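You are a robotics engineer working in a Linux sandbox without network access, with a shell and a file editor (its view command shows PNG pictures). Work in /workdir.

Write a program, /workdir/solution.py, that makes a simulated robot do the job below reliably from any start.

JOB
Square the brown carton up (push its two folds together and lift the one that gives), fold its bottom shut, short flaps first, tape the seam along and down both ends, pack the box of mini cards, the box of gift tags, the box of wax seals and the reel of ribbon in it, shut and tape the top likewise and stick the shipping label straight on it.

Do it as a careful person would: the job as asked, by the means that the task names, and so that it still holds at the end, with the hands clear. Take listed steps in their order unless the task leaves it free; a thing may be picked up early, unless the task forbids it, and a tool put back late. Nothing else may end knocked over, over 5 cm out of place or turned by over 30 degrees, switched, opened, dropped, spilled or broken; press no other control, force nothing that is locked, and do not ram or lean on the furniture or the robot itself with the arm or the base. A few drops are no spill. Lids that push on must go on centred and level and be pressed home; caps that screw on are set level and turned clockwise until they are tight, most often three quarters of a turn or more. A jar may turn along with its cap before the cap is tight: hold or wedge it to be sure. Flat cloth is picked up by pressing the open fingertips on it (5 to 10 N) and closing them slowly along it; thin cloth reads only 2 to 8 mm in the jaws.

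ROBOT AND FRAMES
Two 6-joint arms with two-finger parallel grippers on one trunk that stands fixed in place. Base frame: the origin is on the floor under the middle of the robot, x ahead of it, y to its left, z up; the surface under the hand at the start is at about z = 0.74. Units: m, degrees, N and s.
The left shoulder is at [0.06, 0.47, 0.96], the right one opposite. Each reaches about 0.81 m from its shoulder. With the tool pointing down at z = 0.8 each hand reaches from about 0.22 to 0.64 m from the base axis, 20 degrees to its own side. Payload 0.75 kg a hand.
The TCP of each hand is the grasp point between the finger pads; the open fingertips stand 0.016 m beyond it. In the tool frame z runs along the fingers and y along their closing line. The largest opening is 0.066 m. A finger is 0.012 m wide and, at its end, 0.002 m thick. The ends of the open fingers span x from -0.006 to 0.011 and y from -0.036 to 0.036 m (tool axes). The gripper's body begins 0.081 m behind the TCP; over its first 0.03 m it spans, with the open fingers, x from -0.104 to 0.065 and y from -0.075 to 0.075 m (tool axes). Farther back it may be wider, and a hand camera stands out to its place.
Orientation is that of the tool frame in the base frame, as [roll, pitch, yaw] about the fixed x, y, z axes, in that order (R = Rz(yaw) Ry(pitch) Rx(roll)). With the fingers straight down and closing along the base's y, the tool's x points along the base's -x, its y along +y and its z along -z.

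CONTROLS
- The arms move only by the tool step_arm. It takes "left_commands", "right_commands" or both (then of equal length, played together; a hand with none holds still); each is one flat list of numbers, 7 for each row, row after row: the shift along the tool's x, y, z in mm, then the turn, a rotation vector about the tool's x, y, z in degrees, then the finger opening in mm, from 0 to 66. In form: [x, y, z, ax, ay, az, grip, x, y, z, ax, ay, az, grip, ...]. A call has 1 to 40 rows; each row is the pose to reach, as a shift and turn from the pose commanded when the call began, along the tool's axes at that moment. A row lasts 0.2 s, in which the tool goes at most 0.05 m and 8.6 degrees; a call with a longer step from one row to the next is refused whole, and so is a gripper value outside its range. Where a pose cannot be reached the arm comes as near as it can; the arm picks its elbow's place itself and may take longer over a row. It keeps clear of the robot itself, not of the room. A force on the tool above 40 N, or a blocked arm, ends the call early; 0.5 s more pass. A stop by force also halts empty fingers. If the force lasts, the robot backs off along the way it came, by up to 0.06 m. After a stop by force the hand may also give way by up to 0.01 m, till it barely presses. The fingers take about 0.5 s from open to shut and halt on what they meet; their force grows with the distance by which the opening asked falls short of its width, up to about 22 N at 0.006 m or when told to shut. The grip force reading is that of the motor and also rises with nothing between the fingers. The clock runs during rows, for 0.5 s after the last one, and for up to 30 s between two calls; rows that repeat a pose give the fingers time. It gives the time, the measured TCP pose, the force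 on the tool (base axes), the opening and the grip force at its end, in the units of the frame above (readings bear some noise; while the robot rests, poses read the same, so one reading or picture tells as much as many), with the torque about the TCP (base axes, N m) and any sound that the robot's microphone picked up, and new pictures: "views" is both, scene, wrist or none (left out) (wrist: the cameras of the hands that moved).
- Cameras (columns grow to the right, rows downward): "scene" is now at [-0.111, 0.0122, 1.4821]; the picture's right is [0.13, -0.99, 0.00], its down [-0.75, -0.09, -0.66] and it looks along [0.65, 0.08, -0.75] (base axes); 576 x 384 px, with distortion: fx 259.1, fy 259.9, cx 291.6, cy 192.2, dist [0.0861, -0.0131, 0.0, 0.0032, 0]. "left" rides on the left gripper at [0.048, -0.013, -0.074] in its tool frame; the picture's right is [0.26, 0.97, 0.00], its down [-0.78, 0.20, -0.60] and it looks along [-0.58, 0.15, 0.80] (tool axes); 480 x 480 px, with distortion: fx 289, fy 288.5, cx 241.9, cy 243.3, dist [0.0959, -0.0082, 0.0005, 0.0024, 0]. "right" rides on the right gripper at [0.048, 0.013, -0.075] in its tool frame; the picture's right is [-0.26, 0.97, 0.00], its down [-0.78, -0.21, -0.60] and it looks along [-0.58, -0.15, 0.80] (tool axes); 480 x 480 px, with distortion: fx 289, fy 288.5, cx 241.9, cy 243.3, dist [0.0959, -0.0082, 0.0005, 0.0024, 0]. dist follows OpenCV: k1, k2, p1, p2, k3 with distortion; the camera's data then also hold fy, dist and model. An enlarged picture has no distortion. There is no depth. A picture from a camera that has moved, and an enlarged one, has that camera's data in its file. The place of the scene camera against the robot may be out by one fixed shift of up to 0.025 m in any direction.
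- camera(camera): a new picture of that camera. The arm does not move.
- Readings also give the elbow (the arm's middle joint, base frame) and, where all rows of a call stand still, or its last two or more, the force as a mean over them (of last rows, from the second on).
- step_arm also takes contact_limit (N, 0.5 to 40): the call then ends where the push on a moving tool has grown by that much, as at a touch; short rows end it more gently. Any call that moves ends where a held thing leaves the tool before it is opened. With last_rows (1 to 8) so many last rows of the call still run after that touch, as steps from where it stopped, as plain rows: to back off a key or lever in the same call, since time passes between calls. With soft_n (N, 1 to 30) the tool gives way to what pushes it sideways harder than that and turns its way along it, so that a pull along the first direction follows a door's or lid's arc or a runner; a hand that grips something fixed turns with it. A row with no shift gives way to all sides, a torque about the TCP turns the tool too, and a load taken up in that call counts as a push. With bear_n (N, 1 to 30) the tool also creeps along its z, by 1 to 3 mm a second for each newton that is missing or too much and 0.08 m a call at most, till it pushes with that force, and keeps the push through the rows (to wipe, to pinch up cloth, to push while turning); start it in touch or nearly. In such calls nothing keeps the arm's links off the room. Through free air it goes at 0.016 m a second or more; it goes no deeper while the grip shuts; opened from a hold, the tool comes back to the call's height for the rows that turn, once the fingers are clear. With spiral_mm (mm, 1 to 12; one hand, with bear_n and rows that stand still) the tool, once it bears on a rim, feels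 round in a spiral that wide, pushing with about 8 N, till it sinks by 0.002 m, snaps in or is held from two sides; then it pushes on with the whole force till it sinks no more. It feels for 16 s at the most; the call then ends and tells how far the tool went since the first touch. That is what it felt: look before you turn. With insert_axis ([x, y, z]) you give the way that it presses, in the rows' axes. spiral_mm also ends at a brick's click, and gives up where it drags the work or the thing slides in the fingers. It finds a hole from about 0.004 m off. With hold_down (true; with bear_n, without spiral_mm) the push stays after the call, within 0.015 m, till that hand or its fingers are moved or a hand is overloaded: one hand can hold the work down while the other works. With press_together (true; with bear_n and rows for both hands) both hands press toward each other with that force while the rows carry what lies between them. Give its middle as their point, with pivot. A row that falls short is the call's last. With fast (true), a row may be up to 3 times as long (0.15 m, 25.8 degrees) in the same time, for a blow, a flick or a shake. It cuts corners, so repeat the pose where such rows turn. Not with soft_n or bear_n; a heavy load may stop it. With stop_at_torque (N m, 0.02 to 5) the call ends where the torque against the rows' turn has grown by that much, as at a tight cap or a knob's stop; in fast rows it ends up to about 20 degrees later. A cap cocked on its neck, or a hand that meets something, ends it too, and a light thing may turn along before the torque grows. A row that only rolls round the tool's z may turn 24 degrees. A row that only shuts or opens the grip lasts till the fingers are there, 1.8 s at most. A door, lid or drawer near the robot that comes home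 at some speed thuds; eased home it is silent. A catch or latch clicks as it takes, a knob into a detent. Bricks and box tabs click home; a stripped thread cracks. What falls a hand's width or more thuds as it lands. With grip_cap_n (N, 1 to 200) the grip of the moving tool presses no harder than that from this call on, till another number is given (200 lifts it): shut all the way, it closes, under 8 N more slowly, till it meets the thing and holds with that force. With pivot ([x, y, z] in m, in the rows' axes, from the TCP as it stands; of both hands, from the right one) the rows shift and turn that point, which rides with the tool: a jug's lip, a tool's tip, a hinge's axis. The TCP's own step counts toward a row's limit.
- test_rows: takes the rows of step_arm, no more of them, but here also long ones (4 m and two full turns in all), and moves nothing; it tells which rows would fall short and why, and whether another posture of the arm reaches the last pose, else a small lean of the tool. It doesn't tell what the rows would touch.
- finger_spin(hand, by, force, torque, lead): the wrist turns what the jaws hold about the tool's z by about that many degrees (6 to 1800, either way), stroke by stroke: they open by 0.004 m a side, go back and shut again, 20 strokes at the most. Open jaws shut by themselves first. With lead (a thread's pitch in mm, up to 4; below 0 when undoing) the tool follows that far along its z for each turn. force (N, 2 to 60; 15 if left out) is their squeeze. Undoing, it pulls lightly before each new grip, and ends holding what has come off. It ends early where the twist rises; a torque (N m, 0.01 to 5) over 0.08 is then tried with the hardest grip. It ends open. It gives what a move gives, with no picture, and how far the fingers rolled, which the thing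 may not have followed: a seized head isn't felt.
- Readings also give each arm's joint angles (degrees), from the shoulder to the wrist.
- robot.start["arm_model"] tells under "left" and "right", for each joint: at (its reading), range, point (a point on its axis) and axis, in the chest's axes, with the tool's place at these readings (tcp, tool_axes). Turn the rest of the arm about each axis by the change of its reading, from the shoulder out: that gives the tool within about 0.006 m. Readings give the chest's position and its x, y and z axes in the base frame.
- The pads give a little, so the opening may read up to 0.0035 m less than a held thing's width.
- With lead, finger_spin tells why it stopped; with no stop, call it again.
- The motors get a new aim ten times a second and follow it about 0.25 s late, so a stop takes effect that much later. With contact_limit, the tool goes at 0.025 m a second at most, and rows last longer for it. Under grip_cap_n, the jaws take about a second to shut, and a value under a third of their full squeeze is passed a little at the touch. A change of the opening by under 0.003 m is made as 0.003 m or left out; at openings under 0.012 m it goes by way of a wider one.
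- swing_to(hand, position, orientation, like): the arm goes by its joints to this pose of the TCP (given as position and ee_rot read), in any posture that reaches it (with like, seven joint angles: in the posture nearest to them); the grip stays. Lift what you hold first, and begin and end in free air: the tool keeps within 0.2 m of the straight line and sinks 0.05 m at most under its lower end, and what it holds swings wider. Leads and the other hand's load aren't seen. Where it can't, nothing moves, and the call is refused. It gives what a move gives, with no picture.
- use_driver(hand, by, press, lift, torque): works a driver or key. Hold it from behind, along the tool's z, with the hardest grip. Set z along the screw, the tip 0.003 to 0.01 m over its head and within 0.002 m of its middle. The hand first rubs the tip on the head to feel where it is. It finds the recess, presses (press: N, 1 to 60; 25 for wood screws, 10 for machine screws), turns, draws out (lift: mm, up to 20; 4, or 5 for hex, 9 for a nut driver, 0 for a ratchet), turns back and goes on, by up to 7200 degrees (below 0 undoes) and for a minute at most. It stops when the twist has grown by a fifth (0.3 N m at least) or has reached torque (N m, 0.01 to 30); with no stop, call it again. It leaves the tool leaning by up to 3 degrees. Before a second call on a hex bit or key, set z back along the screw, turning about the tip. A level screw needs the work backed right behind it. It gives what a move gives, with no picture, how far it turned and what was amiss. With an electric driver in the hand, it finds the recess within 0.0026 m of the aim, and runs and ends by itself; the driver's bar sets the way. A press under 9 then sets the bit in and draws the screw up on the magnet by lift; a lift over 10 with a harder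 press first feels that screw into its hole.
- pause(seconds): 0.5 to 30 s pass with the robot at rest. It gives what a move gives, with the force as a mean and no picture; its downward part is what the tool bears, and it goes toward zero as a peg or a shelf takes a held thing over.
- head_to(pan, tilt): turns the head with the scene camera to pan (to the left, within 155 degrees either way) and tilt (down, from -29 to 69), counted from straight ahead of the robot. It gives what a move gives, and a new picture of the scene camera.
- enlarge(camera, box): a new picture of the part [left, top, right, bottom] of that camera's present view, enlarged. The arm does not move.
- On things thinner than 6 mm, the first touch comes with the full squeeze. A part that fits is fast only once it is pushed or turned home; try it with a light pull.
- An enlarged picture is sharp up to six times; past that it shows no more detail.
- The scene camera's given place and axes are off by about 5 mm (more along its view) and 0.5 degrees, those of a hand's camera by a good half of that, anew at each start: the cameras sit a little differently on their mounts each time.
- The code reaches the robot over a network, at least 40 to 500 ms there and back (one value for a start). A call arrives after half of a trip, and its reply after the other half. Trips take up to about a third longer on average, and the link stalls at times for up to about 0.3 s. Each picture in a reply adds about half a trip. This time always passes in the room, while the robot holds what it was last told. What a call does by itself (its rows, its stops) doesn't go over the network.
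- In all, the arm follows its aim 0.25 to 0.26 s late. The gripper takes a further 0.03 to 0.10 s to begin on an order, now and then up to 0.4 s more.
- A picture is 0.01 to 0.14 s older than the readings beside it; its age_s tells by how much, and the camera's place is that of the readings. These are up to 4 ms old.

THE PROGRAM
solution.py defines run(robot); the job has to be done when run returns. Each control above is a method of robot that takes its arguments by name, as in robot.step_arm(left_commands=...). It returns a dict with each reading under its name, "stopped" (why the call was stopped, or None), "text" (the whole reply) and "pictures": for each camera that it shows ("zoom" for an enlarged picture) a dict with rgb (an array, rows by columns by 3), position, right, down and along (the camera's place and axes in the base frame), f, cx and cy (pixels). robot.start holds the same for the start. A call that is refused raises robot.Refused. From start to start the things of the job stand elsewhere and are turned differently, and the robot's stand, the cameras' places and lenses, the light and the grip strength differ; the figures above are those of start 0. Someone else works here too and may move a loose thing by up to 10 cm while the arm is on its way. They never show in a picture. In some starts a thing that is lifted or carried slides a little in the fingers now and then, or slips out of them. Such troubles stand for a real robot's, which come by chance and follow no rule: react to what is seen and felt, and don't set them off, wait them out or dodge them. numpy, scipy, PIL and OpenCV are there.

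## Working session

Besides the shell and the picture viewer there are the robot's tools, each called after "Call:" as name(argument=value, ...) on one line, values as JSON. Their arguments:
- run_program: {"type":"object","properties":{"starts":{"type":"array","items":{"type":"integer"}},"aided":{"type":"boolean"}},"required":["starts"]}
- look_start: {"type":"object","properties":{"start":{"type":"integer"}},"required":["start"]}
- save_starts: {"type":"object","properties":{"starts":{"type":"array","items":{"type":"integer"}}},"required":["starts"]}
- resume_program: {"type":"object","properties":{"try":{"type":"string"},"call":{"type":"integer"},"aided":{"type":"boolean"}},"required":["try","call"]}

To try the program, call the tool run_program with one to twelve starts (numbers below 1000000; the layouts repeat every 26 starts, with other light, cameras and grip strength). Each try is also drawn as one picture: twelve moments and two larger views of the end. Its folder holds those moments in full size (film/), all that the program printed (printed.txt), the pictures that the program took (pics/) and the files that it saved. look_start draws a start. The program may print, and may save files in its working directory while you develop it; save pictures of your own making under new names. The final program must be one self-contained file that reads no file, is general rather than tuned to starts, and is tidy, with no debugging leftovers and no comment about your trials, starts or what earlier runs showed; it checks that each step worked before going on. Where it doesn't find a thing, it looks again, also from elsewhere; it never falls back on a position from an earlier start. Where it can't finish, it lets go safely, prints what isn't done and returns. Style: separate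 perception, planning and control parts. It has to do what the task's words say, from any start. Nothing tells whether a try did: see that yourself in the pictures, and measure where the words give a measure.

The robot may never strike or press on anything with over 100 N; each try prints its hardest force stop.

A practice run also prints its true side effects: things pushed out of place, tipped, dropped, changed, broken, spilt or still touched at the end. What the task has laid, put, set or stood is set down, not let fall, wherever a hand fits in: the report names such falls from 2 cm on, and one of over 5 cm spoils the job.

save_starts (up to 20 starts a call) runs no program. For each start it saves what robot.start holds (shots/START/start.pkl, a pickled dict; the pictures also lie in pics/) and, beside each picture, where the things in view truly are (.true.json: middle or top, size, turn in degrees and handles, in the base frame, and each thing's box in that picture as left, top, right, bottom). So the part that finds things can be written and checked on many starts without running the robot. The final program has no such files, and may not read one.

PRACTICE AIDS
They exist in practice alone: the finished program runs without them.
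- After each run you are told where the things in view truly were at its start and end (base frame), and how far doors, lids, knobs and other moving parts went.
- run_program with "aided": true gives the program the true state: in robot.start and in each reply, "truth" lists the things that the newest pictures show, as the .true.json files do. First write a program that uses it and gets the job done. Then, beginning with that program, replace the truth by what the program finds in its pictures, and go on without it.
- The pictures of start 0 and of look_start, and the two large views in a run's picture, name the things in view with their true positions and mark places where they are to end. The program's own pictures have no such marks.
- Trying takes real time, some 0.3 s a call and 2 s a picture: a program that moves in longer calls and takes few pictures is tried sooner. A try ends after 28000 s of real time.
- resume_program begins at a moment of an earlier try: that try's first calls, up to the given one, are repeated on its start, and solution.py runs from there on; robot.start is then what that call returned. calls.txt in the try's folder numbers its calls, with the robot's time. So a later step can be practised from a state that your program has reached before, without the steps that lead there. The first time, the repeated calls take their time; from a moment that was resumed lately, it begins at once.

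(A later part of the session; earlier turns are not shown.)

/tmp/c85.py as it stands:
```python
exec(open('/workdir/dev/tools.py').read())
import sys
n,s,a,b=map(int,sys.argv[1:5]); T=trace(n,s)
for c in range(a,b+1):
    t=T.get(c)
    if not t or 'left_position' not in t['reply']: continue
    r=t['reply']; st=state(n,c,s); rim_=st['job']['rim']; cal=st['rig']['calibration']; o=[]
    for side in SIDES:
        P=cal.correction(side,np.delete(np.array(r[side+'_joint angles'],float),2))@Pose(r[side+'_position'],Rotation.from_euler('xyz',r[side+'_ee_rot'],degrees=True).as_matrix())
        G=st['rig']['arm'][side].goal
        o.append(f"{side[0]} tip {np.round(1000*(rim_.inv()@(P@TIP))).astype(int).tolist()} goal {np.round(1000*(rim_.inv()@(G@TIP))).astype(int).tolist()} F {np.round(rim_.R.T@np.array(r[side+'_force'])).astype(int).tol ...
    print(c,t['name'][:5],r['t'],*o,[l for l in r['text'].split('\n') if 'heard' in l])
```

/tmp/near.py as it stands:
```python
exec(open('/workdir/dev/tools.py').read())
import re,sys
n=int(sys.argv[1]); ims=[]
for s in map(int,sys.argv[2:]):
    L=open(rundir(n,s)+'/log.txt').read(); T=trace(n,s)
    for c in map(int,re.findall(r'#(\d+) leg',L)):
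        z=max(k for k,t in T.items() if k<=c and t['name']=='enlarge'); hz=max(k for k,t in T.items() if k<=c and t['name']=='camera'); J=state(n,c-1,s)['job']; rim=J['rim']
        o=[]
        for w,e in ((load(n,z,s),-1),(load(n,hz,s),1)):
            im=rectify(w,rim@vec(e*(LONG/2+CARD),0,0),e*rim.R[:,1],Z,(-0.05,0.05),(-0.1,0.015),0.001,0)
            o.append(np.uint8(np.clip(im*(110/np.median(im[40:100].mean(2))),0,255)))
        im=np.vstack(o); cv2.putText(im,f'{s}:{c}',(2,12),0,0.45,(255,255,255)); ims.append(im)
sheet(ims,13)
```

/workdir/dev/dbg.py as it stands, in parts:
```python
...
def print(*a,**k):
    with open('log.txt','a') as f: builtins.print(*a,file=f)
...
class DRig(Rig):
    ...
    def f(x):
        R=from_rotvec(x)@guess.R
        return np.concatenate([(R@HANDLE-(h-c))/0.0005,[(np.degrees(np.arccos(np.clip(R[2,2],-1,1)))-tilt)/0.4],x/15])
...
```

```bash
cd /workdir && cat dev/plan.py
```

```text
HAND_CAMERA = {s: Pose(vec(0.048, 0.013 * SIGN[s], -0.074), tool_axes(vec(-0.58, -0.15 * SIGN[s], 0.8), x=vec(-0.26 * SIGN[s], 0.97, 0)))
               for s in SIDES}


def parked(side):
    return Pose(vec(0.25, -0.42 * SIGN[side], 1.1), pointing(90, 15 * SIGN[side]))


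def toward(side, point):
    """The azimuth from an arm's shoulder to a point."""
    return bearing(point - SHOULDER[side])


def camera_on(side, point, R, distance):
    """The hand's pose, turned as R, from which its camera looks at a point."""
    return Pose(point - R @ (HAND_CAMERA[side] @ (distance * Z)), R)


def calibration_poses(side, middle, count=8):
    """Poses that look at the flat carton with the wrist's joints as different as can be."""
    options = []
    distance = np.clip(norm(middle - SHOULDER[side]) - 0.38, 0.33, 0.44)
    for pitch, turn, roll in itertools.product((30, 50, 70, 90, 108), range(-60, 61, 20), range(-150, 151, 30)):
        pose = camera_on(side, middle, pointing(pitch, toward(side, middle) + turn, roll), distance)
        q = solve(side, pose)
        if (pose.R @ HAND_CAMERA[side].R)[2, 2] < -0.64 and pose.p[2] > 0.92 and pose.p[0] > 0.25 and abs(q[3]) < 100 \
                and q[4] > 15 and slack(side, pose) > 20:
            options.append((q[3:] * (1, 2, 0.6), pose))
    chosen = options[:1]
    while len(chosen) < min(count, len(options)):
        chosen.append(max(options, key=lambda o: min(norm(o[0] - c[0]) for c in chosen)))
    return [pose for _, pose in sorted(chosen, key=lambda c: c[0][2])]


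SITE, TAPING_SITE, PACKING_SITE = vec(0.355, -0.04, -51.0), vec(0.365, -0.042, -48.5), vec(0.352, 0.0, -50.0)
TURNING_SITE = vec(0.37, -0.005, -88.0)
WIDEST, FACE = 134, 0.126


def stop_pose(front, back, lift, pitch):
    """The left fingertips, by their lower edge, at the near fold of the lying carton; front is the frame of its front wall."""
    R = pointing(pitch, yaw_of(front))
    return tip_at(front @ vec(-LONG / 2 - 0.012 - back, 0, lift) - TIP_HALF * R[:, 0], R)


def fold_pose(front, rise, push, lift=0.0):
    """The right fingertips, by their upper edge, on the far fold of the flat carton, which is raised about its near fold."""
    R = pointing(66, yaw_of(front) + 180)
    edge = -LONG / 2 * X + rot(Y, -rise) @ vec(LONG + SHORT + 0.002 - push, 0, 0.008 + lift)
    return tip_at(front @ edge + TIP_HALF * R[:, 0], R)


def lift_pose(front, angle, radius=FACE):
    """The right fingertips, by their upper edge, on the wall that rises, or pressing its fold toward its foot."""
    R = pointing(66, yaw_of(front) + 180)
    return tip_at(front @ vec(LONG / 2 + radius * cos(angle), 0, CARD + radius * sin(angle)) + TIP_HALF * R[:, 0], R)


def radius_of(front, hand):
    """How far the upper edge of the right fingertips is from the foot of the wall that rises."""
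    return norm((front.inv() @ (hand @ (TIP - TIP_HALF * X)) - vec(LONG / 2, 0, CARD))[::2])


def flap_pinch(carton, skew, back, bend):
    """The left hand on the back bottom flap, which it bends outward."""
    hinge = carton @ Pose(vec(-0.015, -SHORT / 2 - CARD / 2, -DEEP / 2), rot(X, -bend))
    R = tool_axes(vec(sin(skew), 0, cos(skew)), x=Z)
    return hinge @ Pose(-0.057 * Z - back * R[:, 2], R)


def pinch_ways(poses):
    """The left hand's ways to the flap, with the carton through these poses, and down and away from it."""
    def ways(skew):
        return ([flap_pinch(poses[0], skew, 0.06, 22).shifted(0.13 * Z), flap_pinch(poses[0], skew, 0.05, 20)],
                [flap_pinch(pose, skew, 0, 14 - 1.4 * i) for i, pose in enumerate(poses)],
                [flap_pinch(poses[-1], skew, back, 0).shifted(-0.041 * Z) for back in (0, 0.04, 0.11)])
    return max(map(ways, (32, 22, 14)), key=lambda option: min(comfort('left', *option[0], *option[1]), 12))


def standing_up(start, site):
    """The carton's poses from lying to hanging upside down a little above the site."""
    end = Pose(vec(*site[:2], TABLE + DEEP / 2 + FLAP), rot(Z, site[2]) @ rot(X, 180))
    poses = []
    for t in np.linspace(0, 1, 11):
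        pose = Pose(start.p + t * (end.p - start.p), rot(Z, t * wrap(site[2] - yaw_of(start))) @ start.R @ rot(X, -90 * t))
        pose.p[2] = TABLE + 0.073 * cos(90 * t) + 0.1205 * sin(90 * t) + 0.04 * min(1, 4 * t)
        poses.append(pose)
    return poses


def short_flap_pose(rim, side, angle, radius=0.052, gap=0.004):
    """A fingertip on the outside of a short flap; rim is the frame of the carton's upper rim, with x along the seam."""
    inward = -SIGN[side] * X
    point = -inward * LONG / 2 + (radius * cos(angle) + gap * sin(angle) - 0.009) * Z + (radius * sin(angle) - gap * cos(angle)) * inward
    return rim @ tip_at(point, pointing(32, 90 + 90 * SIGN[side]))


def pliers_pose(rim, side, up):
    """The open jaws over a short wall and its flap."""
    options = [rim @ tip_at(vec(SIGN[side] * (LONG / 2 - 0.008), -0.012 * way, up - CARD), tool_axes(vec(0, -way * sin(3), -cos(3)), x=way * Y))
               for way in (1, -1)]
    return min(options, key=lambda pose: abs(solve(side, pose)[5]))


LONG_FOLD = {'left': ((0.014, 0.052), (0.034, 0.046), (0.044, 0.036), (0.048, 0.02), (0.048, 0.0)),
             'right': ((0.012, 0.052), (0.03, 0.046), (0.039, 0.034), (0.04, 0.016), (0.038, -0.002))}


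def long_flap_pose(rim, side, inward, up):
    """A fingertip on the outside of a long flap, so far inward of and above its hinge."""
    return rim @ tip_at(vec(0, -SIGN[side] * (SHORT / 2 - inward), up), pointing(35, {'left': -65, 'right': 90}[side]))


def long_flap_way(rim, side, angle):
    """A fingertip's way from above to the outside of a long flap that leans by angle, and round with it until it lies flat."""
    arc = [(0.09, 0.02, angle), (0.056, 0.016, angle)] + [(0.054, 0.005, a) for a in np.linspace(angle, 0, 4)]
    steps = [(radius * sin(a) - gap * cos(a), radius * cos(a) + gap * sin(a)) for radius, gap, a in arc]
    return [long_flap_pose(rim, side, *step) for step in [(steps[0][0] - 0.015, 0.14), *steps, *LONG_FOLD[side]]]


def gun_pose(rim, along, up, lean=3.0, across=0.0, turn=0.0, cant=0.0, bend=0.0):
    """The tape gun with its roller's axle at this place over the seam, and its handle leaning ahead.

    With bend it is turned further about its handle, which presses the roller ahead."""
    x = -(cos(lean) * Z + sin(lean) * X)
    R = rot(Z, turn) @ rot(X, cant) @ np.column_stack([x, np.cross(Y, x), Y])
    return rim @ Pose(vec(along, across, up + CARD) - R @ ROLLER, R) @ Pose(np.zeros(3)).turned(Z, -bend, HANDLE)


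ON_SEAM = (-0.01, 3, -0.007, 0, -0.5)


def far_wall_view(rim):
    return camera_on('right', rim @ vec(LONG / 2 + CARD, 0, -0.04), pointing(58, yaw_of(rim) + 150), 0.2)


def hold_pose(rim, along, across, up, turn=-62):
    """The left fingertips on the shut long flaps."""
    return rim @ tip_at(vec(along, across, up + CARD + 0.005), pointing(33, turn))


PINCH = 0.01 * Z


def gun_lifted(gun, rise, pitch, held=vec(-0.076, HANDLE[1], -0.005)):
    """The hand on a point of the lying gun's handle, when that is raised about the gun's nose by so many degrees."""
    raised = Pose(np.zeros(3)).turned(Y, rise, vec(ROLLER[0], HANDLE[1], -0.025))
    return gun @ Pose(raised @ held, pointing(pitch, 0)) @ Pose(-PINCH)


def gun_shown(pitch):
    """The hand that shows the hanging gun to the scene camera."""
    return Pose(vec(0.42, -0.32, 1.14), pointing(pitch, 55))


def wall_pose(axle, side, gap, pitch, aslant, roll):
    """The shut fingertips on a short wall, at an axle through the carton. They only grip if they meet it head on or sideways."""
    R = pointing(pitch, yaw_of(axle) + 90 + 90 * SIGN[side] - aslant, roll)
    return tip_at(axle @ (SIGN[side] * (LONG / 2 + CARD + gap + TIP_HALF * abs(R[:, 0] @ axle.R[:, 0])) * X), R)


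def wall_ways(side, steps, wide):
    """A hand's ways down to a short wall from so wide of it, with the carton through steps of an axle and angles, and up again."""
    come, leave = ([wall_pose(axle, side, gap, *angles).shifted(up * Z) for gap, up in ((wide, 0.12), (wide - 0.01, 0.04), (0.016, 0))]
                   for axle, *angles in (steps[0], steps[-1]))
    return come, [wall_pose(axle, side, -0.012, *angles) for axle, *angles in steps], leave[::-1]


def moving_over(rim, site):
    """Each hand's steps that take the standing carton from its place to a site."""
    start, end = rim.shifted(-0.028 * Z), level(*site[:2], rim.p[2] - 0.028, site[2])
    return dict.fromkeys(SIDES, [(axle, 33, 36, 14) for axle in (start, start.shifted(0.014 * Z), end.shifted(0.014 * Z), end.shifted(0.002 * Z))])


def turning_over(rim):
    """Each hand's steps that roll the carton from upside down to upright."""
    steps = [(0.093, -90), *((0.155, roll) for roll in range(-90, 91, 15)), (0.105, 90), (0.084, 90)]
    return {s: [(level(*rim.p[:2], TABLE + height, yaw_of(rim)), 10, 0, roll * SIGN[s]) for height, roll in steps] for s in SIDES}


def over_view(side, point):
    """The hand whose camera looks at a point of the table from the arm's own side."""
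    return camera_on(side, point, pointing(82, 70 * SIGN[side]), 0.38)


def spread_pose(rim, side, long, angle, gap=0.005, radius=0.05):
    """A fingertip on the inside of a short or long flap that leans outward by angle."""
    out = SIGN[side] * (-Y if long else X)
    point = out * (SHORT if long else LONG) / 2 + rot(np.cross(Z, out), angle) @ (radius * Z - gap * out)
    pitch, turn = {'left': ((68, 0), (62, -20)), 'right': ((68, 180), (62, 90))}[side][long]
    return rim @ tip_at(point, pointing(pitch, turn))


def block(pose, length, width, height):
    """An obstacle that stands on the table under a pose."""
    return level(*pose.p[:2], TABLE, yaw_of(pose)), vec(length / 2, width / 2, height)


DECK = block(Pose(np.zeros(3)), 0.4, 2, 0.095)


def good_block(name, top):
    return block(top, *GOODS[name][0] * ((0.9, 0.9, 1) if name == REEL else 1))


def tool_blocks(gun, label):
    """The tape gun and the label's feeder."""
    return [block(gun @ Pose(HANDLE), 0.134, 0.024, 0.046), block(gun @ Pose(0.067 * X), 0.174, 0.125, 0.058),
            block(label @ Pose(0.021 * X), 0.142, 0.12, 0.076)]


def open_carton_blocks(rim):
    return [block(rim, LONG + 0.09, SHORT, 0.165), block(rim, LONG, SHORT + 0.13, 0.15)]


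def outline(pose, half):
    """Points round the foot of a block."""
    t, one = np.linspace(-1, 1, 13), np.ones(13)
    return pose @ (np.column_stack([np.r_[t, t, one, -one], np.r_[one, -one, t, t], np.zeros(52)]) * half)


def gaps(points, blocks):
    """The distance from each point to the nearest block."""
    return np.min([norm(np.maximum(np.abs(pose.inv() @ points) - half, 0)) for pose, half in blocks], 0)


def clearance(pose, blocks):
    """How far an open hand is from the blocks, taking its fingers, rail and cameras as balls."""
    balls = np.array([(0.0025 - 0.007 * t, s * (0.034 + 0.012 * t), 0.013 - 0.09 * t, 0.003 + 0.015 * t)
                      for t in np.linspace(0, 1, 8) for s in (1, -1)] + [(0.004, y, -0.095, 0.022) for y in np.linspace(-0.058, 0.058, 5)]
                     + [(-0.087, 0, -0.115, 0.026), (0.052, 0, -0.08, 0.018)])
    return (gaps(pose @ balls[:, :3], blocks) - balls[:, 3]).min()


def comfort(side, *poses):
    """Slack, in which a straight wrist counts as a limit too."""
    return min(slack(side, *poses), min(solve(side, pose)[4] for pose in poses) - 3)


def backed(pose, distance):
    return pose @ Pose(-distance * Z)


def raised(side, pose, height=0.97):
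    """The pose high above this one, drawn toward the shoulder as far as reach asks."""
    pose = pose.shifted((height - pose.p[2]) * Z)
    reach = reach_of(side, pose)
    return pose.shifted(min(np.sqrt(0.58 ** 2 - reach[2] ** 2) - norm(reach[:2]), 0) * heading(bearing(reach)))


def grasp(turn, lean, cant=0):
    """The hand on a good, in the frame of the middle of the good's top."""
    return level(0, 0, -0.018, turn) @ tip_at(0.01 * sin(lean) * X, pointing(90 - lean, 0) @ rot(X, cant))


def grasps(name, top, blocks, leans):
    """The hands and holds that can take a good, the easiest first."""
    options = []
    for side, turn, lean, cant in itertools.product(SIDES, range(0, 360, 30 if name == REEL else 180), leans, (0, -9, 9)):
        pose = top @ grasp(turn, lean, cant)
        spare = STRETCH - max(norm(reach_of(side, backed(pose, back))) for back in (0, 0.07))
        room = min(clearance(backed(pose, back), blocks) for back in (0, 0.04)) if spare > 0.012 else 0
        if room > 0.005:
            cost = abs(lean - 2) / 10 + abs(cant) / 4 + 3 * ramp(spare, 0.04, 0.012) + 3 * ramp(room, 0.02, 0.005)
            options.append((cost + abs(solve(side, pose)[5]) / 200, side, (turn, lean, cant)))
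    return ((side, hold) for _, side, hold in sorted(options) if at_ease(side, top @ grasp(*hold)))


def at_ease(side, pose):
    return comfort(side, backed(pose, 0.07), pose) > 12


PACKING = dict(zip(GOODS, (  # place along and across the seam, height of what it lies on, the hand's lean along the seam and its most tilt
    (-0.024, 0, 0.006, 0, 2), (0.0395, 0, 0.005, 10, 2), (-0.002, 0.032, 0.039, 5, 20), (-0.002, -0.033, 0.039, 5, 20))))


def packing_leans(name):
    return range(-10, PACKING[name][4] + 14, 6)


def packing_pose(rim, name, side, lean):
    """The hand that sets a good, which it holds with this lean, down in the carton."""
    along, across, floor, slant, tilt = PACKING[name]
    size, options = GOODS[name][0], []
    for way in [np.sign(across)] if across else (1, -1):
        hand = Pose(np.zeros(3), rot(Y, -slant) @ pointing(90 - np.clip(lean - 5, 2, tilt), 90 * way))
        good = hand @ grasp(0, lean).inv()
        corners = good @ (np.array(list(itertools.product((-0.5, 0.5), (-0.5, 0.5), (-1, 0)))) * size)
        middle = corners.mean(0)
        options.append(rim @ hand.shifted(vec(along - middle[0], across - middle[1], floor - DEEP - CARD - corners[:, 2].min())))
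    return max(options, key=lambda pose: slack(side, pose))


def packing_grasp(name, top, blocks, rim=level(*PACKING_SITE[:2], 0, PACKING_SITE[2])):
    """The hand and hold for a good that also suit the carton's inside, or None."""
    return next(grasps(name, top, blocks + open_carton_blocks(rim), packing_leans(name)), None)


def pressing(side, points):
    """The shut fingertips along these points, as steep as reach allows; or None."""
    for pitch in range(77, 34, -3):
        R = pointing(pitch, toward(side, points[0]))
        way = [tip_at(point - TIP_HALF * R[:, 0], R) for point in points]
        if max(norm(reach_of(side, pose)) for pose in way) < 0.575:
            return way
    return None


class Errand:
    """Plans how a good gets out of a room and to a place from which it can be packed."""

    def __init__(self, name, top, blocks, room, bare):
        self.name, self.top, self.blocks, self.room, self.bare = name, top, blocks, room, bare
        self.holds = list(grasps(name, top, blocks, range(2, 45, 6)))

    def foot(self, top):
        return outline(*good_block(self.name, top))

    def outside(self, top):
        return gaps(self.foot(top), self.room).min() > 0.018

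    def packable(self, top):
        return self.outside(top) and packing_grasp(self.name, top, [b for b in self.blocks if b[1][2] > 0.02]) is not None

    def graspable(self, top):
        return not self.holds and next(grasps(self.name, top, self.blocks, range(2, 27, 6)), None) is not None

    def carry(self, wanted):
        """A hand, its hold and its pose for setting the good down on a wanted place; or None."""
        spots = []
        for x, y, turn in itertools.product(np.arange(0.25, 0.61, 0.015), np.arange(-0.3, 0.5, 0.015), range(-90, 90, 30)) if self.holds else ():
            spot = level(x, y, self.top.p[2], turn)
            if self.bare(self.foot(spot)).min() > 0.008 and self.outside(spot):
                near = gaps(self.foot(spot), self.blocks).min()
                spots += [(0.5 * ramp(near, 0.035, 0.012) + norm(spot.p[:2] - (0.28, 0.42)), spot)] * int(near > 0.012)
        for _, spot in sorted(spots, key=lambda spot: spot[0])[:400]:
            ends = [(side, hold, spot.turned(Z, turn) @ grasp(*hold)) for side, hold in self.holds[:24] for turn in (0, 180)]
            end = next(((side, hold, pose) for side, hold, pose in ends if norm(reach_of(side, pose)) < 0.58 and abs(solve(side, pose)[5]) < 110
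                        and clearance(pose, self.blocks) > 0.005 and at_ease(side, pose)), None)
            if end and wanted(spot):
                return end
        return None

    def drag(self, wanted):
        """A hand and its way for dragging the good by its top to a wanted place; or None."""
        for length, azimuth, side in itertools.product((0.04, 0.07, 0.1, 0.14, 0.19), range(0, 360, 15), SIDES):
            tops = [self.top.shifted(d * heading(azimuth)) for d in np.linspace(0, length, 6)]
            way = pressing(side, [top.p for top in tops]) if cos(azimuth - toward(side, self.top.p)) < 0.3 else None
            if way and min(gaps(self.foot(top), self.blocks).min() for top in tops[1:]) > 0.005 and tops[-1].p[0] < 0.63 \
                    and self.bare(tops[-1].p[None]) + (length < 0.1) > 0.02 and min(clearance(pose, self.blocks) for pose in way) > -0.01 \
                    and wanted(tops[-1]) and wanted(tops[-2]):
                return side, way
        return None

    def plan(self):
        """The kind of the next move and its particulars, or None."""
        ways = [('carry', self.packable), ('drag', self.packable), ('drag', self.graspable)]
        if not self.outside(self.top):
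            ways += [('carry', self.outside), ('drag', self.outside)]
        return next(((kind, move) for kind, wanted in ways for move in [getattr(self, kind)(wanted)] if move), None)


def front_of(place):
    """The frame of the flat carton's front wall."""
    return level(place[0], place[1], TABLE, place[2]) @ Pose(-SHORT / 2 * X)


def flat_block(place):
    return block(front_of(place) @ Pose(SHORT / 2 * X), LONG + SHORT + 0.005, DEEP + 2 * FLAP + 0.005, 0.012)


def working_room(way):
    """What has to be clear of goods to slide the flat carton along a way, square it at its end, and turn it over on the site."""
    front = front_of(way[-1])
    return [flat_block(place) for place in way] + [block(front @ Pose(-0.125 * X), 0.06, 0.25, 0.1),
                                                   block(front @ Pose(-0.14 * X), 0.08, 0.11, 0.1), block(front @ Pose(vec(-0.18, -0.01, 0)), 0.16, 0.06, 0.1),
                                                   block(level(*TURNING_SITE[:2], 0, 0), 0.22, 0.24, 0.1),
                                                   block(level(0.36, 0.215, 0, 0), 0.06, 0.05, 0.1)]


def plan_squaring(place, goods, tools):
    """The way of the flat carton to a place that suits squaring, and the goods that have to go first."""
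    best, span, options = vec(0.415, -0.06, -88), vec(0.04, 0.08, 20), []
    feet = {name: outline(*good_block(name, top)) for name, top in goods.items()}
    for end in [place] + [best + span * step for step in itertools.product((-1, 0, 1), np.linspace(-1, 1, 7), np.linspace(-1, 1, 5))]:
        front, stay = front_of(end), end is place
        margin, off = 0.003 if stay else 0.012, (end - best) / span
        hands = {'left': [stop_pose(front, 0, 0, 73)], 'right': [fold_pose(front, 0, -0.015), lift_pose(front, 140)]}
        if np.abs(off).max() > 1.25 or clearance(hands['right'][0], tools) < margin or min(slack(s, *hands[s]) for s in SIDES) < 12:
            continue
        move = vec(*(end - place)[:2], wrap(end[2] - place[2]))
        for bulge in [vec(0, 0, 0)] if stay else itertools.product((0, 0.04), (0, 0.04, 0.08), [0]):
            way = [end] if stay else [place + t * move + sin(180 * t) * vec(*bulge) for t in np.linspace(0, 1, 9)]
            edges = np.concatenate([outline(*flat_block(step)) for step in way[2:] or way])
            tight = ramp(min(gaps(edges, tools).min(), edges[:, 0].min() - 0.19), margin, -0.01)
            room = working_room(way)
            moved = [name for name, foot in feet.items() if gaps(foot, room).min() < margin]
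            effort = 0.0 if stay else 0.4 + 2 * norm(move[:2]) + abs(move[2]) / 200 + 3 * norm(bulge)
            options.append((effort + 20 * tight + sum(0.6 + 3 * ramp(goods[name].p[1], 0.1, 0) for name in moved) + 0.15 * off @ off, way, moved))
    if not options:
        raise Trouble('there is no room to square the carton')
    return min(options, key=lambda option: option[0])[1:]


def plan_slide(way):
    """The ways of both hands, pressing on the flat carton, for as much of its way as one stroke can do."""
    way = [place for place in way if abs(place[2] - way[0][2]) < 55]
    middle = (way[0][2] + way[-1][2]) / 2
    return {s: pressing(s, [vec(*place[:2], TABLE + 0.0115) - SIGN[s] * 0.1 * heading(90 + place[2] - middle) for place in way]) for s in SIDES}


def label_pinch(label, along, up, pitch):
    """The right hand, with one finger over the other, at the label on its feeder; it flattens as it rises."""
    return label @ tip_at(vec(along, 0, up), pointing(np.interp(up, (0, 0.05), (pitch, 22)), 0, 90))


def label_pitch(label, gun):
    """The flattest pitch at the label at which the lower end of the hand's rail passes over the tape gun."""
    ends = np.array([(0.004, y, -0.095) for y in (-0.058, 0.058)])
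    return next((pitch for pitch in (22, 28, 33) if min(gaps(label_pinch(label, along, 0, pitch) @ ends, tool_blocks(gun, label)[:2]).min()
                                                        for along in (-0.03, -0.08)) > 0.04), 38)


def label_site(label):
    """The nearest site to that of taping at which the carton leaves room for the hand at the label."""
    sites = [TAPING_SITE + vec(-0.1 * shift, shift, 0) for shift in np.linspace(0, 0.125, 6)]
    hands = [label_pinch(label, *step, 22) for step in ((-0.08, 0), (-0.13, 0.04))]
    return next((site for site in sites if min(clearance(hand, [block(rim_of(site, True), LONG, SHORT, DEEP + 2 * CARD)])
                                               for hand in hands) > 0.033), sites[-1])


LABEL_PLACE = -0.034


def label_pose(rim, along, up):
    """The right hand that lays the label on the nearer long flap."""
    return rim @ tip_at(vec(along, LABEL_PLACE, up + CARD), pointing(25, 180, 90))


def dab_pose(rim, along, up):
    """The left fingertips on the label."""
    return rim @ tip_at(vec(along, LABEL_PLACE, up + CARD + 0.003), pointing(60, -10))
```

```bash
cd /workdir && ls runs/099_start85/pic | tail -12; python3 /tmp/seq.py 99 85,1 85,0 83,1 84,1; python3 /tmp/c85.py 99 85 559 569 | cut -c1-220; python3 - <<'E'
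import cv2,glob,numpy as np
fs=[f for f in sorted(glob.glob('/workdir/runs/099_start85/pic/*.png')) if int(f.split('/')[-1][:3]) in (508,518,559,568,569,573)]
print(fs)
ims=[cv2.resize(cv2.imread(f),(576,384)) for f in fs]
cv2.imwrite('/workdir/out/m.png',np.vstack([np.hstack(ims[:3]),np.hstack(ims[3:6])]))
E
```

```text
519_scene.png
520_zoom.png
526_zoom.png
531_zoom.png
533_zoom.png
559_zoom.png
568_zoom.png
569_scene.png
570_zoom.png
571_zoom.png
572_zoom.png
573_zoom.png
85 1 537 to(-130,-56) at(-132,-53) F-8,-2  | 538 to(-72,-49) at(-95,-48) F9,-9 rip | 539 to(-68,-22) at(-92,-22) F10,-12 rip | 540 to(-61,-3) at(-87,-3) F9,-11 rip | 541 to(-88,21) at(-89,25) F9,-15  | 542 to(-89,-10) at(-88,10) F-8,9  | 543 to(-50,-10) at(-55,10) F-7,5  | 546 to(100,-10) at(97,-8) F-2,-1 snap | 547 to(104,16) at(101,22) F0,-12  | 548 to(127,9) at(127,12) F-16,-3  | 549 to(126,-2) at(127,5) F3,-0  | 550 to(126,-2) at(128,-4) F20,-9  | 551 to(126,-2) at(126,-1) F8,-11  | 552 to(93,-1) at(94,-3) F17,-10  | 553 to(83,2) at(85,-0) F15,-10  | 554 to(73,5) at(74,3) F15,-9  | 555 to(73,-30) at(73,-28) F3,1  | 556 to(100,-46) at(101,-43) F7,-3  | 557 to(160,80) at(161,86) F-0,-16 
85 0 251 to(-130,-56) at(-132,-52) F-5,2  | 252 to(-72,-49) at(-97,-50) F8,-13 rip | 253 to(-68,-22) at(-95,-25) F7,-14 rip | 254 to(-61,-0) at(-91,-4) F9,-16 rip | 255 to(-88,23) at(-93,27) F9,-18 rip | 256 to(-89,-10) at(-91,11) F-4,7 rip | 257 to(-50,-10) at(-58,11) F-6,12 rip | 260 to(100,-10) at(90,13) F-2,10 rip, rip, rip, rip | 261 to(104,16) at(102,20) F-2,-15  | 262 to(127,9) at(127,10) F1,0  | 263 to(126,-2) at(125,1) F3,0  | 264 to(93,-1) at(102,-2) F22,-6  | 265 to(83,2) at(99,-0) F24,-6 rip | 266 to(83,-30) at(93,-30) F7,0 rip | 267 to(100,-46) at(101,-43) F10,1  | 268 to(160,80) at(157,84) F-3,-21 snap
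83 1 543 to(-130,-56) at(-129,-58) F-0,-11  | 544 to(-72,-49) at(-95,-53) F9,-10 rip | 545 to(-68,-22) at(-94,-27) F7,-11 snap, rip | 546 to(-61,2) at(-93,-4) F9,-14 rip | 547 to(-88,26) at(-90,24) F5,-14  | 548 to(-89,-10) at(-90,12) F-9,12 rip | 549 to(-50,-10) at(-59,12) F-10,12 rip | 552 to(100,-10) at(92,12) F-5,11 rip, rip, rip, rip, rip | 553 to(104,16) at(102,17) F1,-14  | 554 to(127,3) at(125,6) F-1,0  | 555 to(126,-2) at(125,1) F1,-0  | 556 to(93,-1) at(107,-4) F22,-10 rip | 557 to(93,-30) at(106,-30) F10,1 rip | 558 to(100,-46) at(107,-43) F9,-3 snap, rip | 559 to(160,80) at(158,80) F0,-10 snap
84 1 1085 to(-130,-56) at(-129,-58) F1,-8  | 1086 to(-72,-49) at(-94,-58) F10,-8 rip | 1087 to(-68,-22) at(-91,-36) F-2,-12 snap, rip | 1088 to(-61,11) at(-90,-1) F10,-13 rip | 1089 to(-88,35) at(-91,25) F6,-14  | 1090 to(-89,-10) at(-92,14) F-11,15 rip | 1091 to(-50,-10) at(-61,14) F-10,14 rip | 1094 to(100,-10) at(90,14) F-4,15 rip, rip, rip, rip, rip | 1095 to(104,16) at(103,22) F1,-12  | 1096 to(127,3) at(125,-2) F1,-0  | 1097 to(126,-2) at(124,-5) F4,1  | 1098 to(126,-2) at(125,-7) F14,-11  | 1099 to(126,-2) at(125,-6) F3,-13  | 1100 to(126,-2) at(126,-2) F-1,-12  | 1101 to(93,-1) at(108,-1) F20,-10 rip | 1102 to(93,-30) at(107,-26) F9,2 rip | 1103 to(100,-46) at(107,-40) F8,-5 snap, rip | 1104 to(160,80) at(163,86) F0,-14 snap
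560 step_ 1010.1 l tip [3, 51, 4] goal [0, 55, -22] F [-4, 0, 19] w 0.066 r tip [305, -126, 152] goal [307, -124, 142] F [1, 0, 2] w 0.0218 []
561 step_ 1011.0 l tip [3, 51, 4] goal [0, 55, -22] F [-6, 0, 19] w 0.066 r tip [306, -125, 143] goal [307, -124, 142] F [1, 1, 3] w 0.0218 []
562 step_ 1017.8 l tip [3, 51, 4] goal [0, 55, -22] F [-4, 0, 19] w 0.066 r tip [195, -265, -73] goal [196, -263, -82] F [-2, -6, 4] w 0.0219 []
563 step_ 1019.1 l tip [3, 51, 4] goal [0, 55, -22] F [-5, 0, 19] w 0.066 r tip [194, -265, -73] goal [196, -263, -82] F [-2, -7, 4] w 0.0438 []
564 step_ 1020.9 l tip [3, 51, 4] goal [0, 55, -22] F [-4, 0, 20] w 0.066 r tip [195, -260, 49] goal [196, -263, 40] F [-1, 0, -8] w 0.0438 []
565 swing 1022.9 l tip [3, 51, 4] goal [0, 55, -22] F [-5, 0, 19] w 0.066 r tip [205, -372, 239] goal [205, -372, 241] F [0, 1, -6] w 0.0438 []
566 step_ 1024.5 l tip [1, 70, 86] goal [0, 70, 88] F [0, -1, -7] w 0.066 r tip [205, -372, 239] goal [205, -372, 241] F [0, 3, -6] w 0.0438 []
567 swing 1026.9 l tip [-426, 183, 239] goal [-427, 184, 241] F [9, 4, 5] w 0.066 r tip [205, -372, 240] goal [205, -372, 241] F [0, 3, -5] w 0.0438 []
569 head_ 1028.7 l tip [-426, 183, 238] goal [-427, 184, 241] F [8, 5, 4] w 0.066 r tip [205, -372, 240] goal [205, -372, 241] F [0, 3, -4] w 0.0438 []
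['/workdir/runs/099_start85/pic/508_zoom.png', '/workdir/runs/099_start85/pic/518_zoom.png', '/workdir/runs/099_start85/pic/559_zoom.png', '/workdir/runs/099_start85/pic/568_zoom.png', '/workdir/runs/099_start85/pic/569_scene.png', '/workdir/runs/099_start85/pic/573_zoom.png']
```

View /workdir/out/m.png

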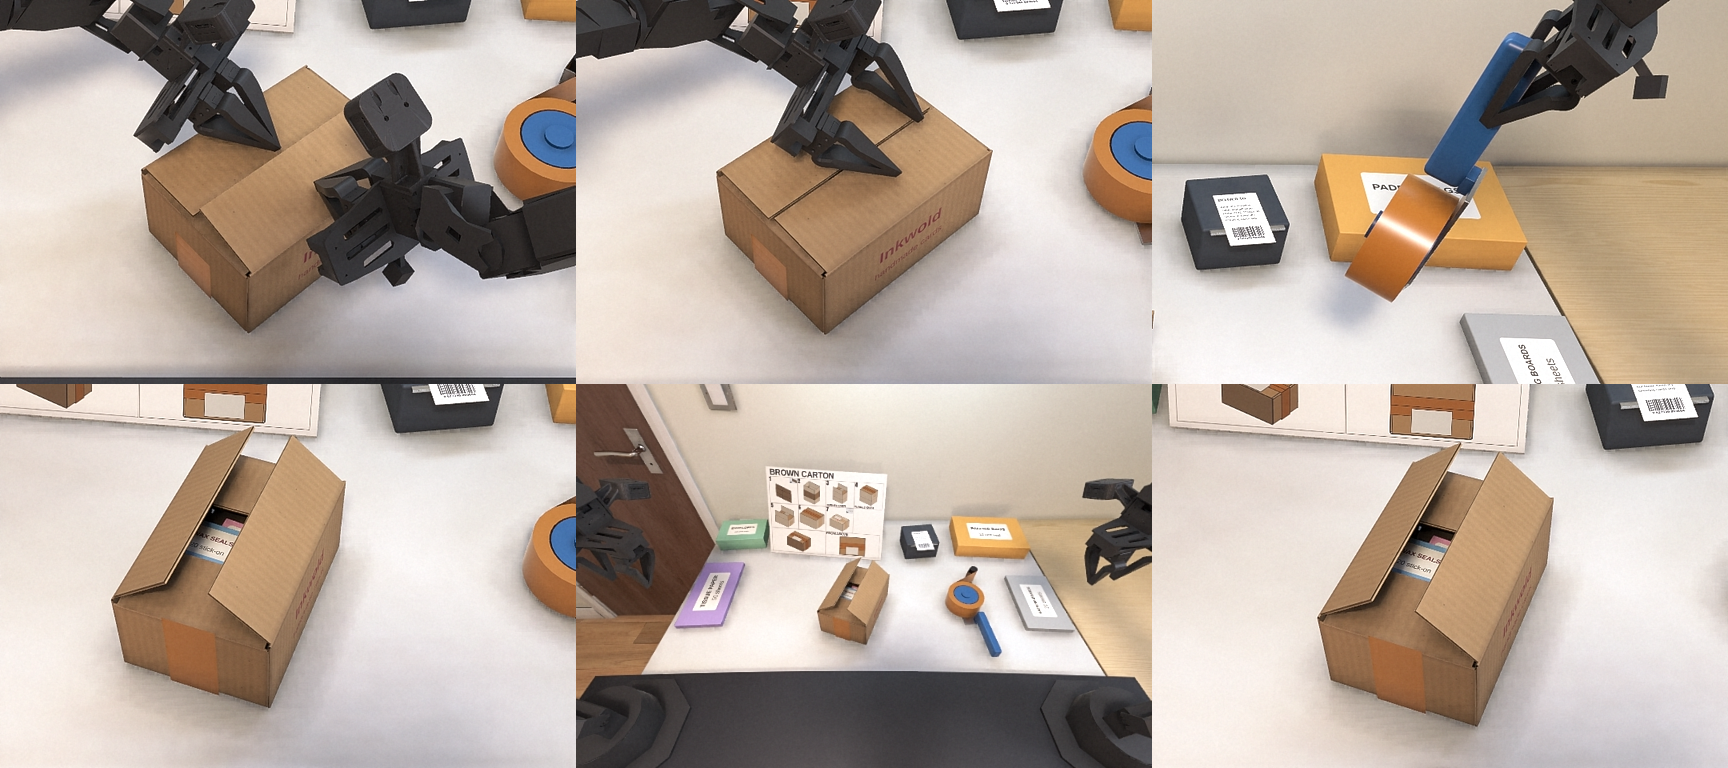

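```bash
cd /workdir && sed -n '/=== tape2/,/=== label/p' runs/099_start84/log.txt | grep -E "grip|landed|in [0-9]|leg|TROUBLE|snap" | cut -c1-160; python3 /tmp/c85.py 99 84 1083 1092 | sed 's/l tip.*r tip/r tip/' ; python3 /tmp/near.py 99 78 79 80 81 82 83 84 85 86 87 88 100
```

```text
#1077 grip 0.62 [25.0728 -0.0853 -0.0078]
#1079 grip 0.72 [44.0904 -0.0848 -0.0114]
#1081 grip 0.64 [42.9242 -0.0862 -0.0109]
#1086 in 8 kin roller [-93.8, -5.5, -58.5] w 0.0228 F [10.0, -15.0, -8.0]
  #1087 step_arm stopped=None ['heard: snap, rip']
#1090 landed 0.014 kin roller [-92.0, 5.7, 13.7] w 0.0216 F [-11.0, 12.0, 15.0]
  #1103 step_arm stopped=None ['heard: snap, rip']
  #1104 step_arm stopped=None ['heard: snap']
#1106 grip 0.6 [30.6283 -0.097  -0.0093]
#1120 leg 9.0 89.0
#1147 grip 0.61 [24.3149 -0.0852 -0.0085]
#1149 grip 0.72 [45.6059 -0.0845 -0.0121]
#1151 grip 0.64 [43.3835 -0.0856 -0.0115]
#1153 in 8 kin roller [-90.6, -6.4, -63.2] w 0.023 F [9.0, -15.0, -8.0]
  #1154 step_arm stopped=None ['heard: rip, snap, rip']
  #1157 step_arm stopped=None ['heard: snap, rip']
#1157 landed 0.014 kin roller [-83.1, 8.3, 15.1] w 0.0216 F [-9.0, 11.0, 19.0]
  #1159 step_arm stopped=None ['heard: snap']
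#1161 in 12 kin roller [-76.9, -5.7, -58.8] w 0.0246 F [10.0, -14.0, -8.0]
#1164 in 16 kin roller [-66.9, -6.1, -55.1] w 0.0258 F [8.0, -13.0, -8.0]
#1167 in 19 kin roller [-57.2, -6.9, -51.3] w 0.0271 F [9.0, -13.0, -7.0]
#1172 grip 0.52 [22.6818 -0.1096 -0.0018]
#1179 TROUBLE the tape does not stick ['seal:1896', 'tape_near_end:1864']
#1225 grip 0.62 [25.4065 -0.0842 -0.0089]
#1227 grip 0.72 [43.2946 -0.0841 -0.0118]
#1229 grip 0.62 [49.7655 -0.0847 -0.0117]
#1234 in 8 kin roller [-98.4, -2.0, -44.8] w 0.0225 F [9.0, -12.0, -7.0]
#1238 landed 0.000 kin roller [-93.3, 2.5, 14.0] w 0.0216 F [-11.0, 14.0, 8.0]
  #1249 step_arm stopped=None ['heard: snap, rip']
  #1250 step_arm stopped=None ['heard: snap']
#1252 grip 0.6 [32.6151 -0.0912 -0.0095]
#1268 leg 9.0 89.0
#1297 grip 0.65 [28.1238 -0.0843 -0.0083]
#1299 grip 0.71 [41.2717 -0.0842 -0.0103]
#1301 grip 0.63 [39.3024 -0.085  -0.0097]
#1306 in 8 kin roller [-95.2, -2.7, -45.6] w 0.0225 F [10.0, -16.0, -9.0]
#1310 landed 0.000 kin roller [-91.7, 2.7, 14.2] w 0.0216 F [-11.0, 15.0, 11.0]
  #1320 step_arm stopped=None ['heard: rip, snap, rip']
  #1322 step_arm stopped=None ['heard: snap']
#1324 grip 0.59 [33.5085 -0.0897 -0.0084]
#1337 leg 9.0 89.0
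1083 step_ 2058.1 r tip [-161, -1, 159] goal [-161, -2, 161] F [-11, 10, 1] w 0.0216 []
1084 step_ 2059.1 r tip [-161, -2, 158] goal [-161, -2, 161] F [0, 0, -6] w 0.0216 []
1085 step_ 2059.9 r tip [-160, -1, 160] goal [-161, -2, 161] F [1, 0, -8] w 0.0216 []
1086 step_ 2061.9 r tip [-143, -5, 155] goal [-133, -2, 161] F [10, -15, -8] w 0.0228 ['heard: rip']
1087 step_ 2064.0 r tip [-145, -4, 177] goal [-133, -2, 188] F [-2, -2, -12] w 0.023 ['heard: snap, rip']
1088 step_ 2066.2 r tip [-148, -4, 211] goal [-132, -2, 219] F [10, -18, -13] w 0.023 ['heard: rip']
1089 step_ 2069.6 r tip [-112, 2, 243] goal [-108, -2, 254] F [6, -9, -14] w 0.0216 []
1090 step_ 2072.5 r tip [-110, -5, 232] goal [-109, -7, 209] F [-11, 12, 15] w 0.0216 ['heard: rip']
1091 step_ 2074.8 r tip [-76, -5, 233] goal [-70, -7, 209] F [-10, 13, 14] w 0.0216 ['heard: rip']
1092 step_ 2077.4 r tip [-75, -5, 233] goal [-70, -7, 209] F [-9, 12, 13] w 0.0216 []
```

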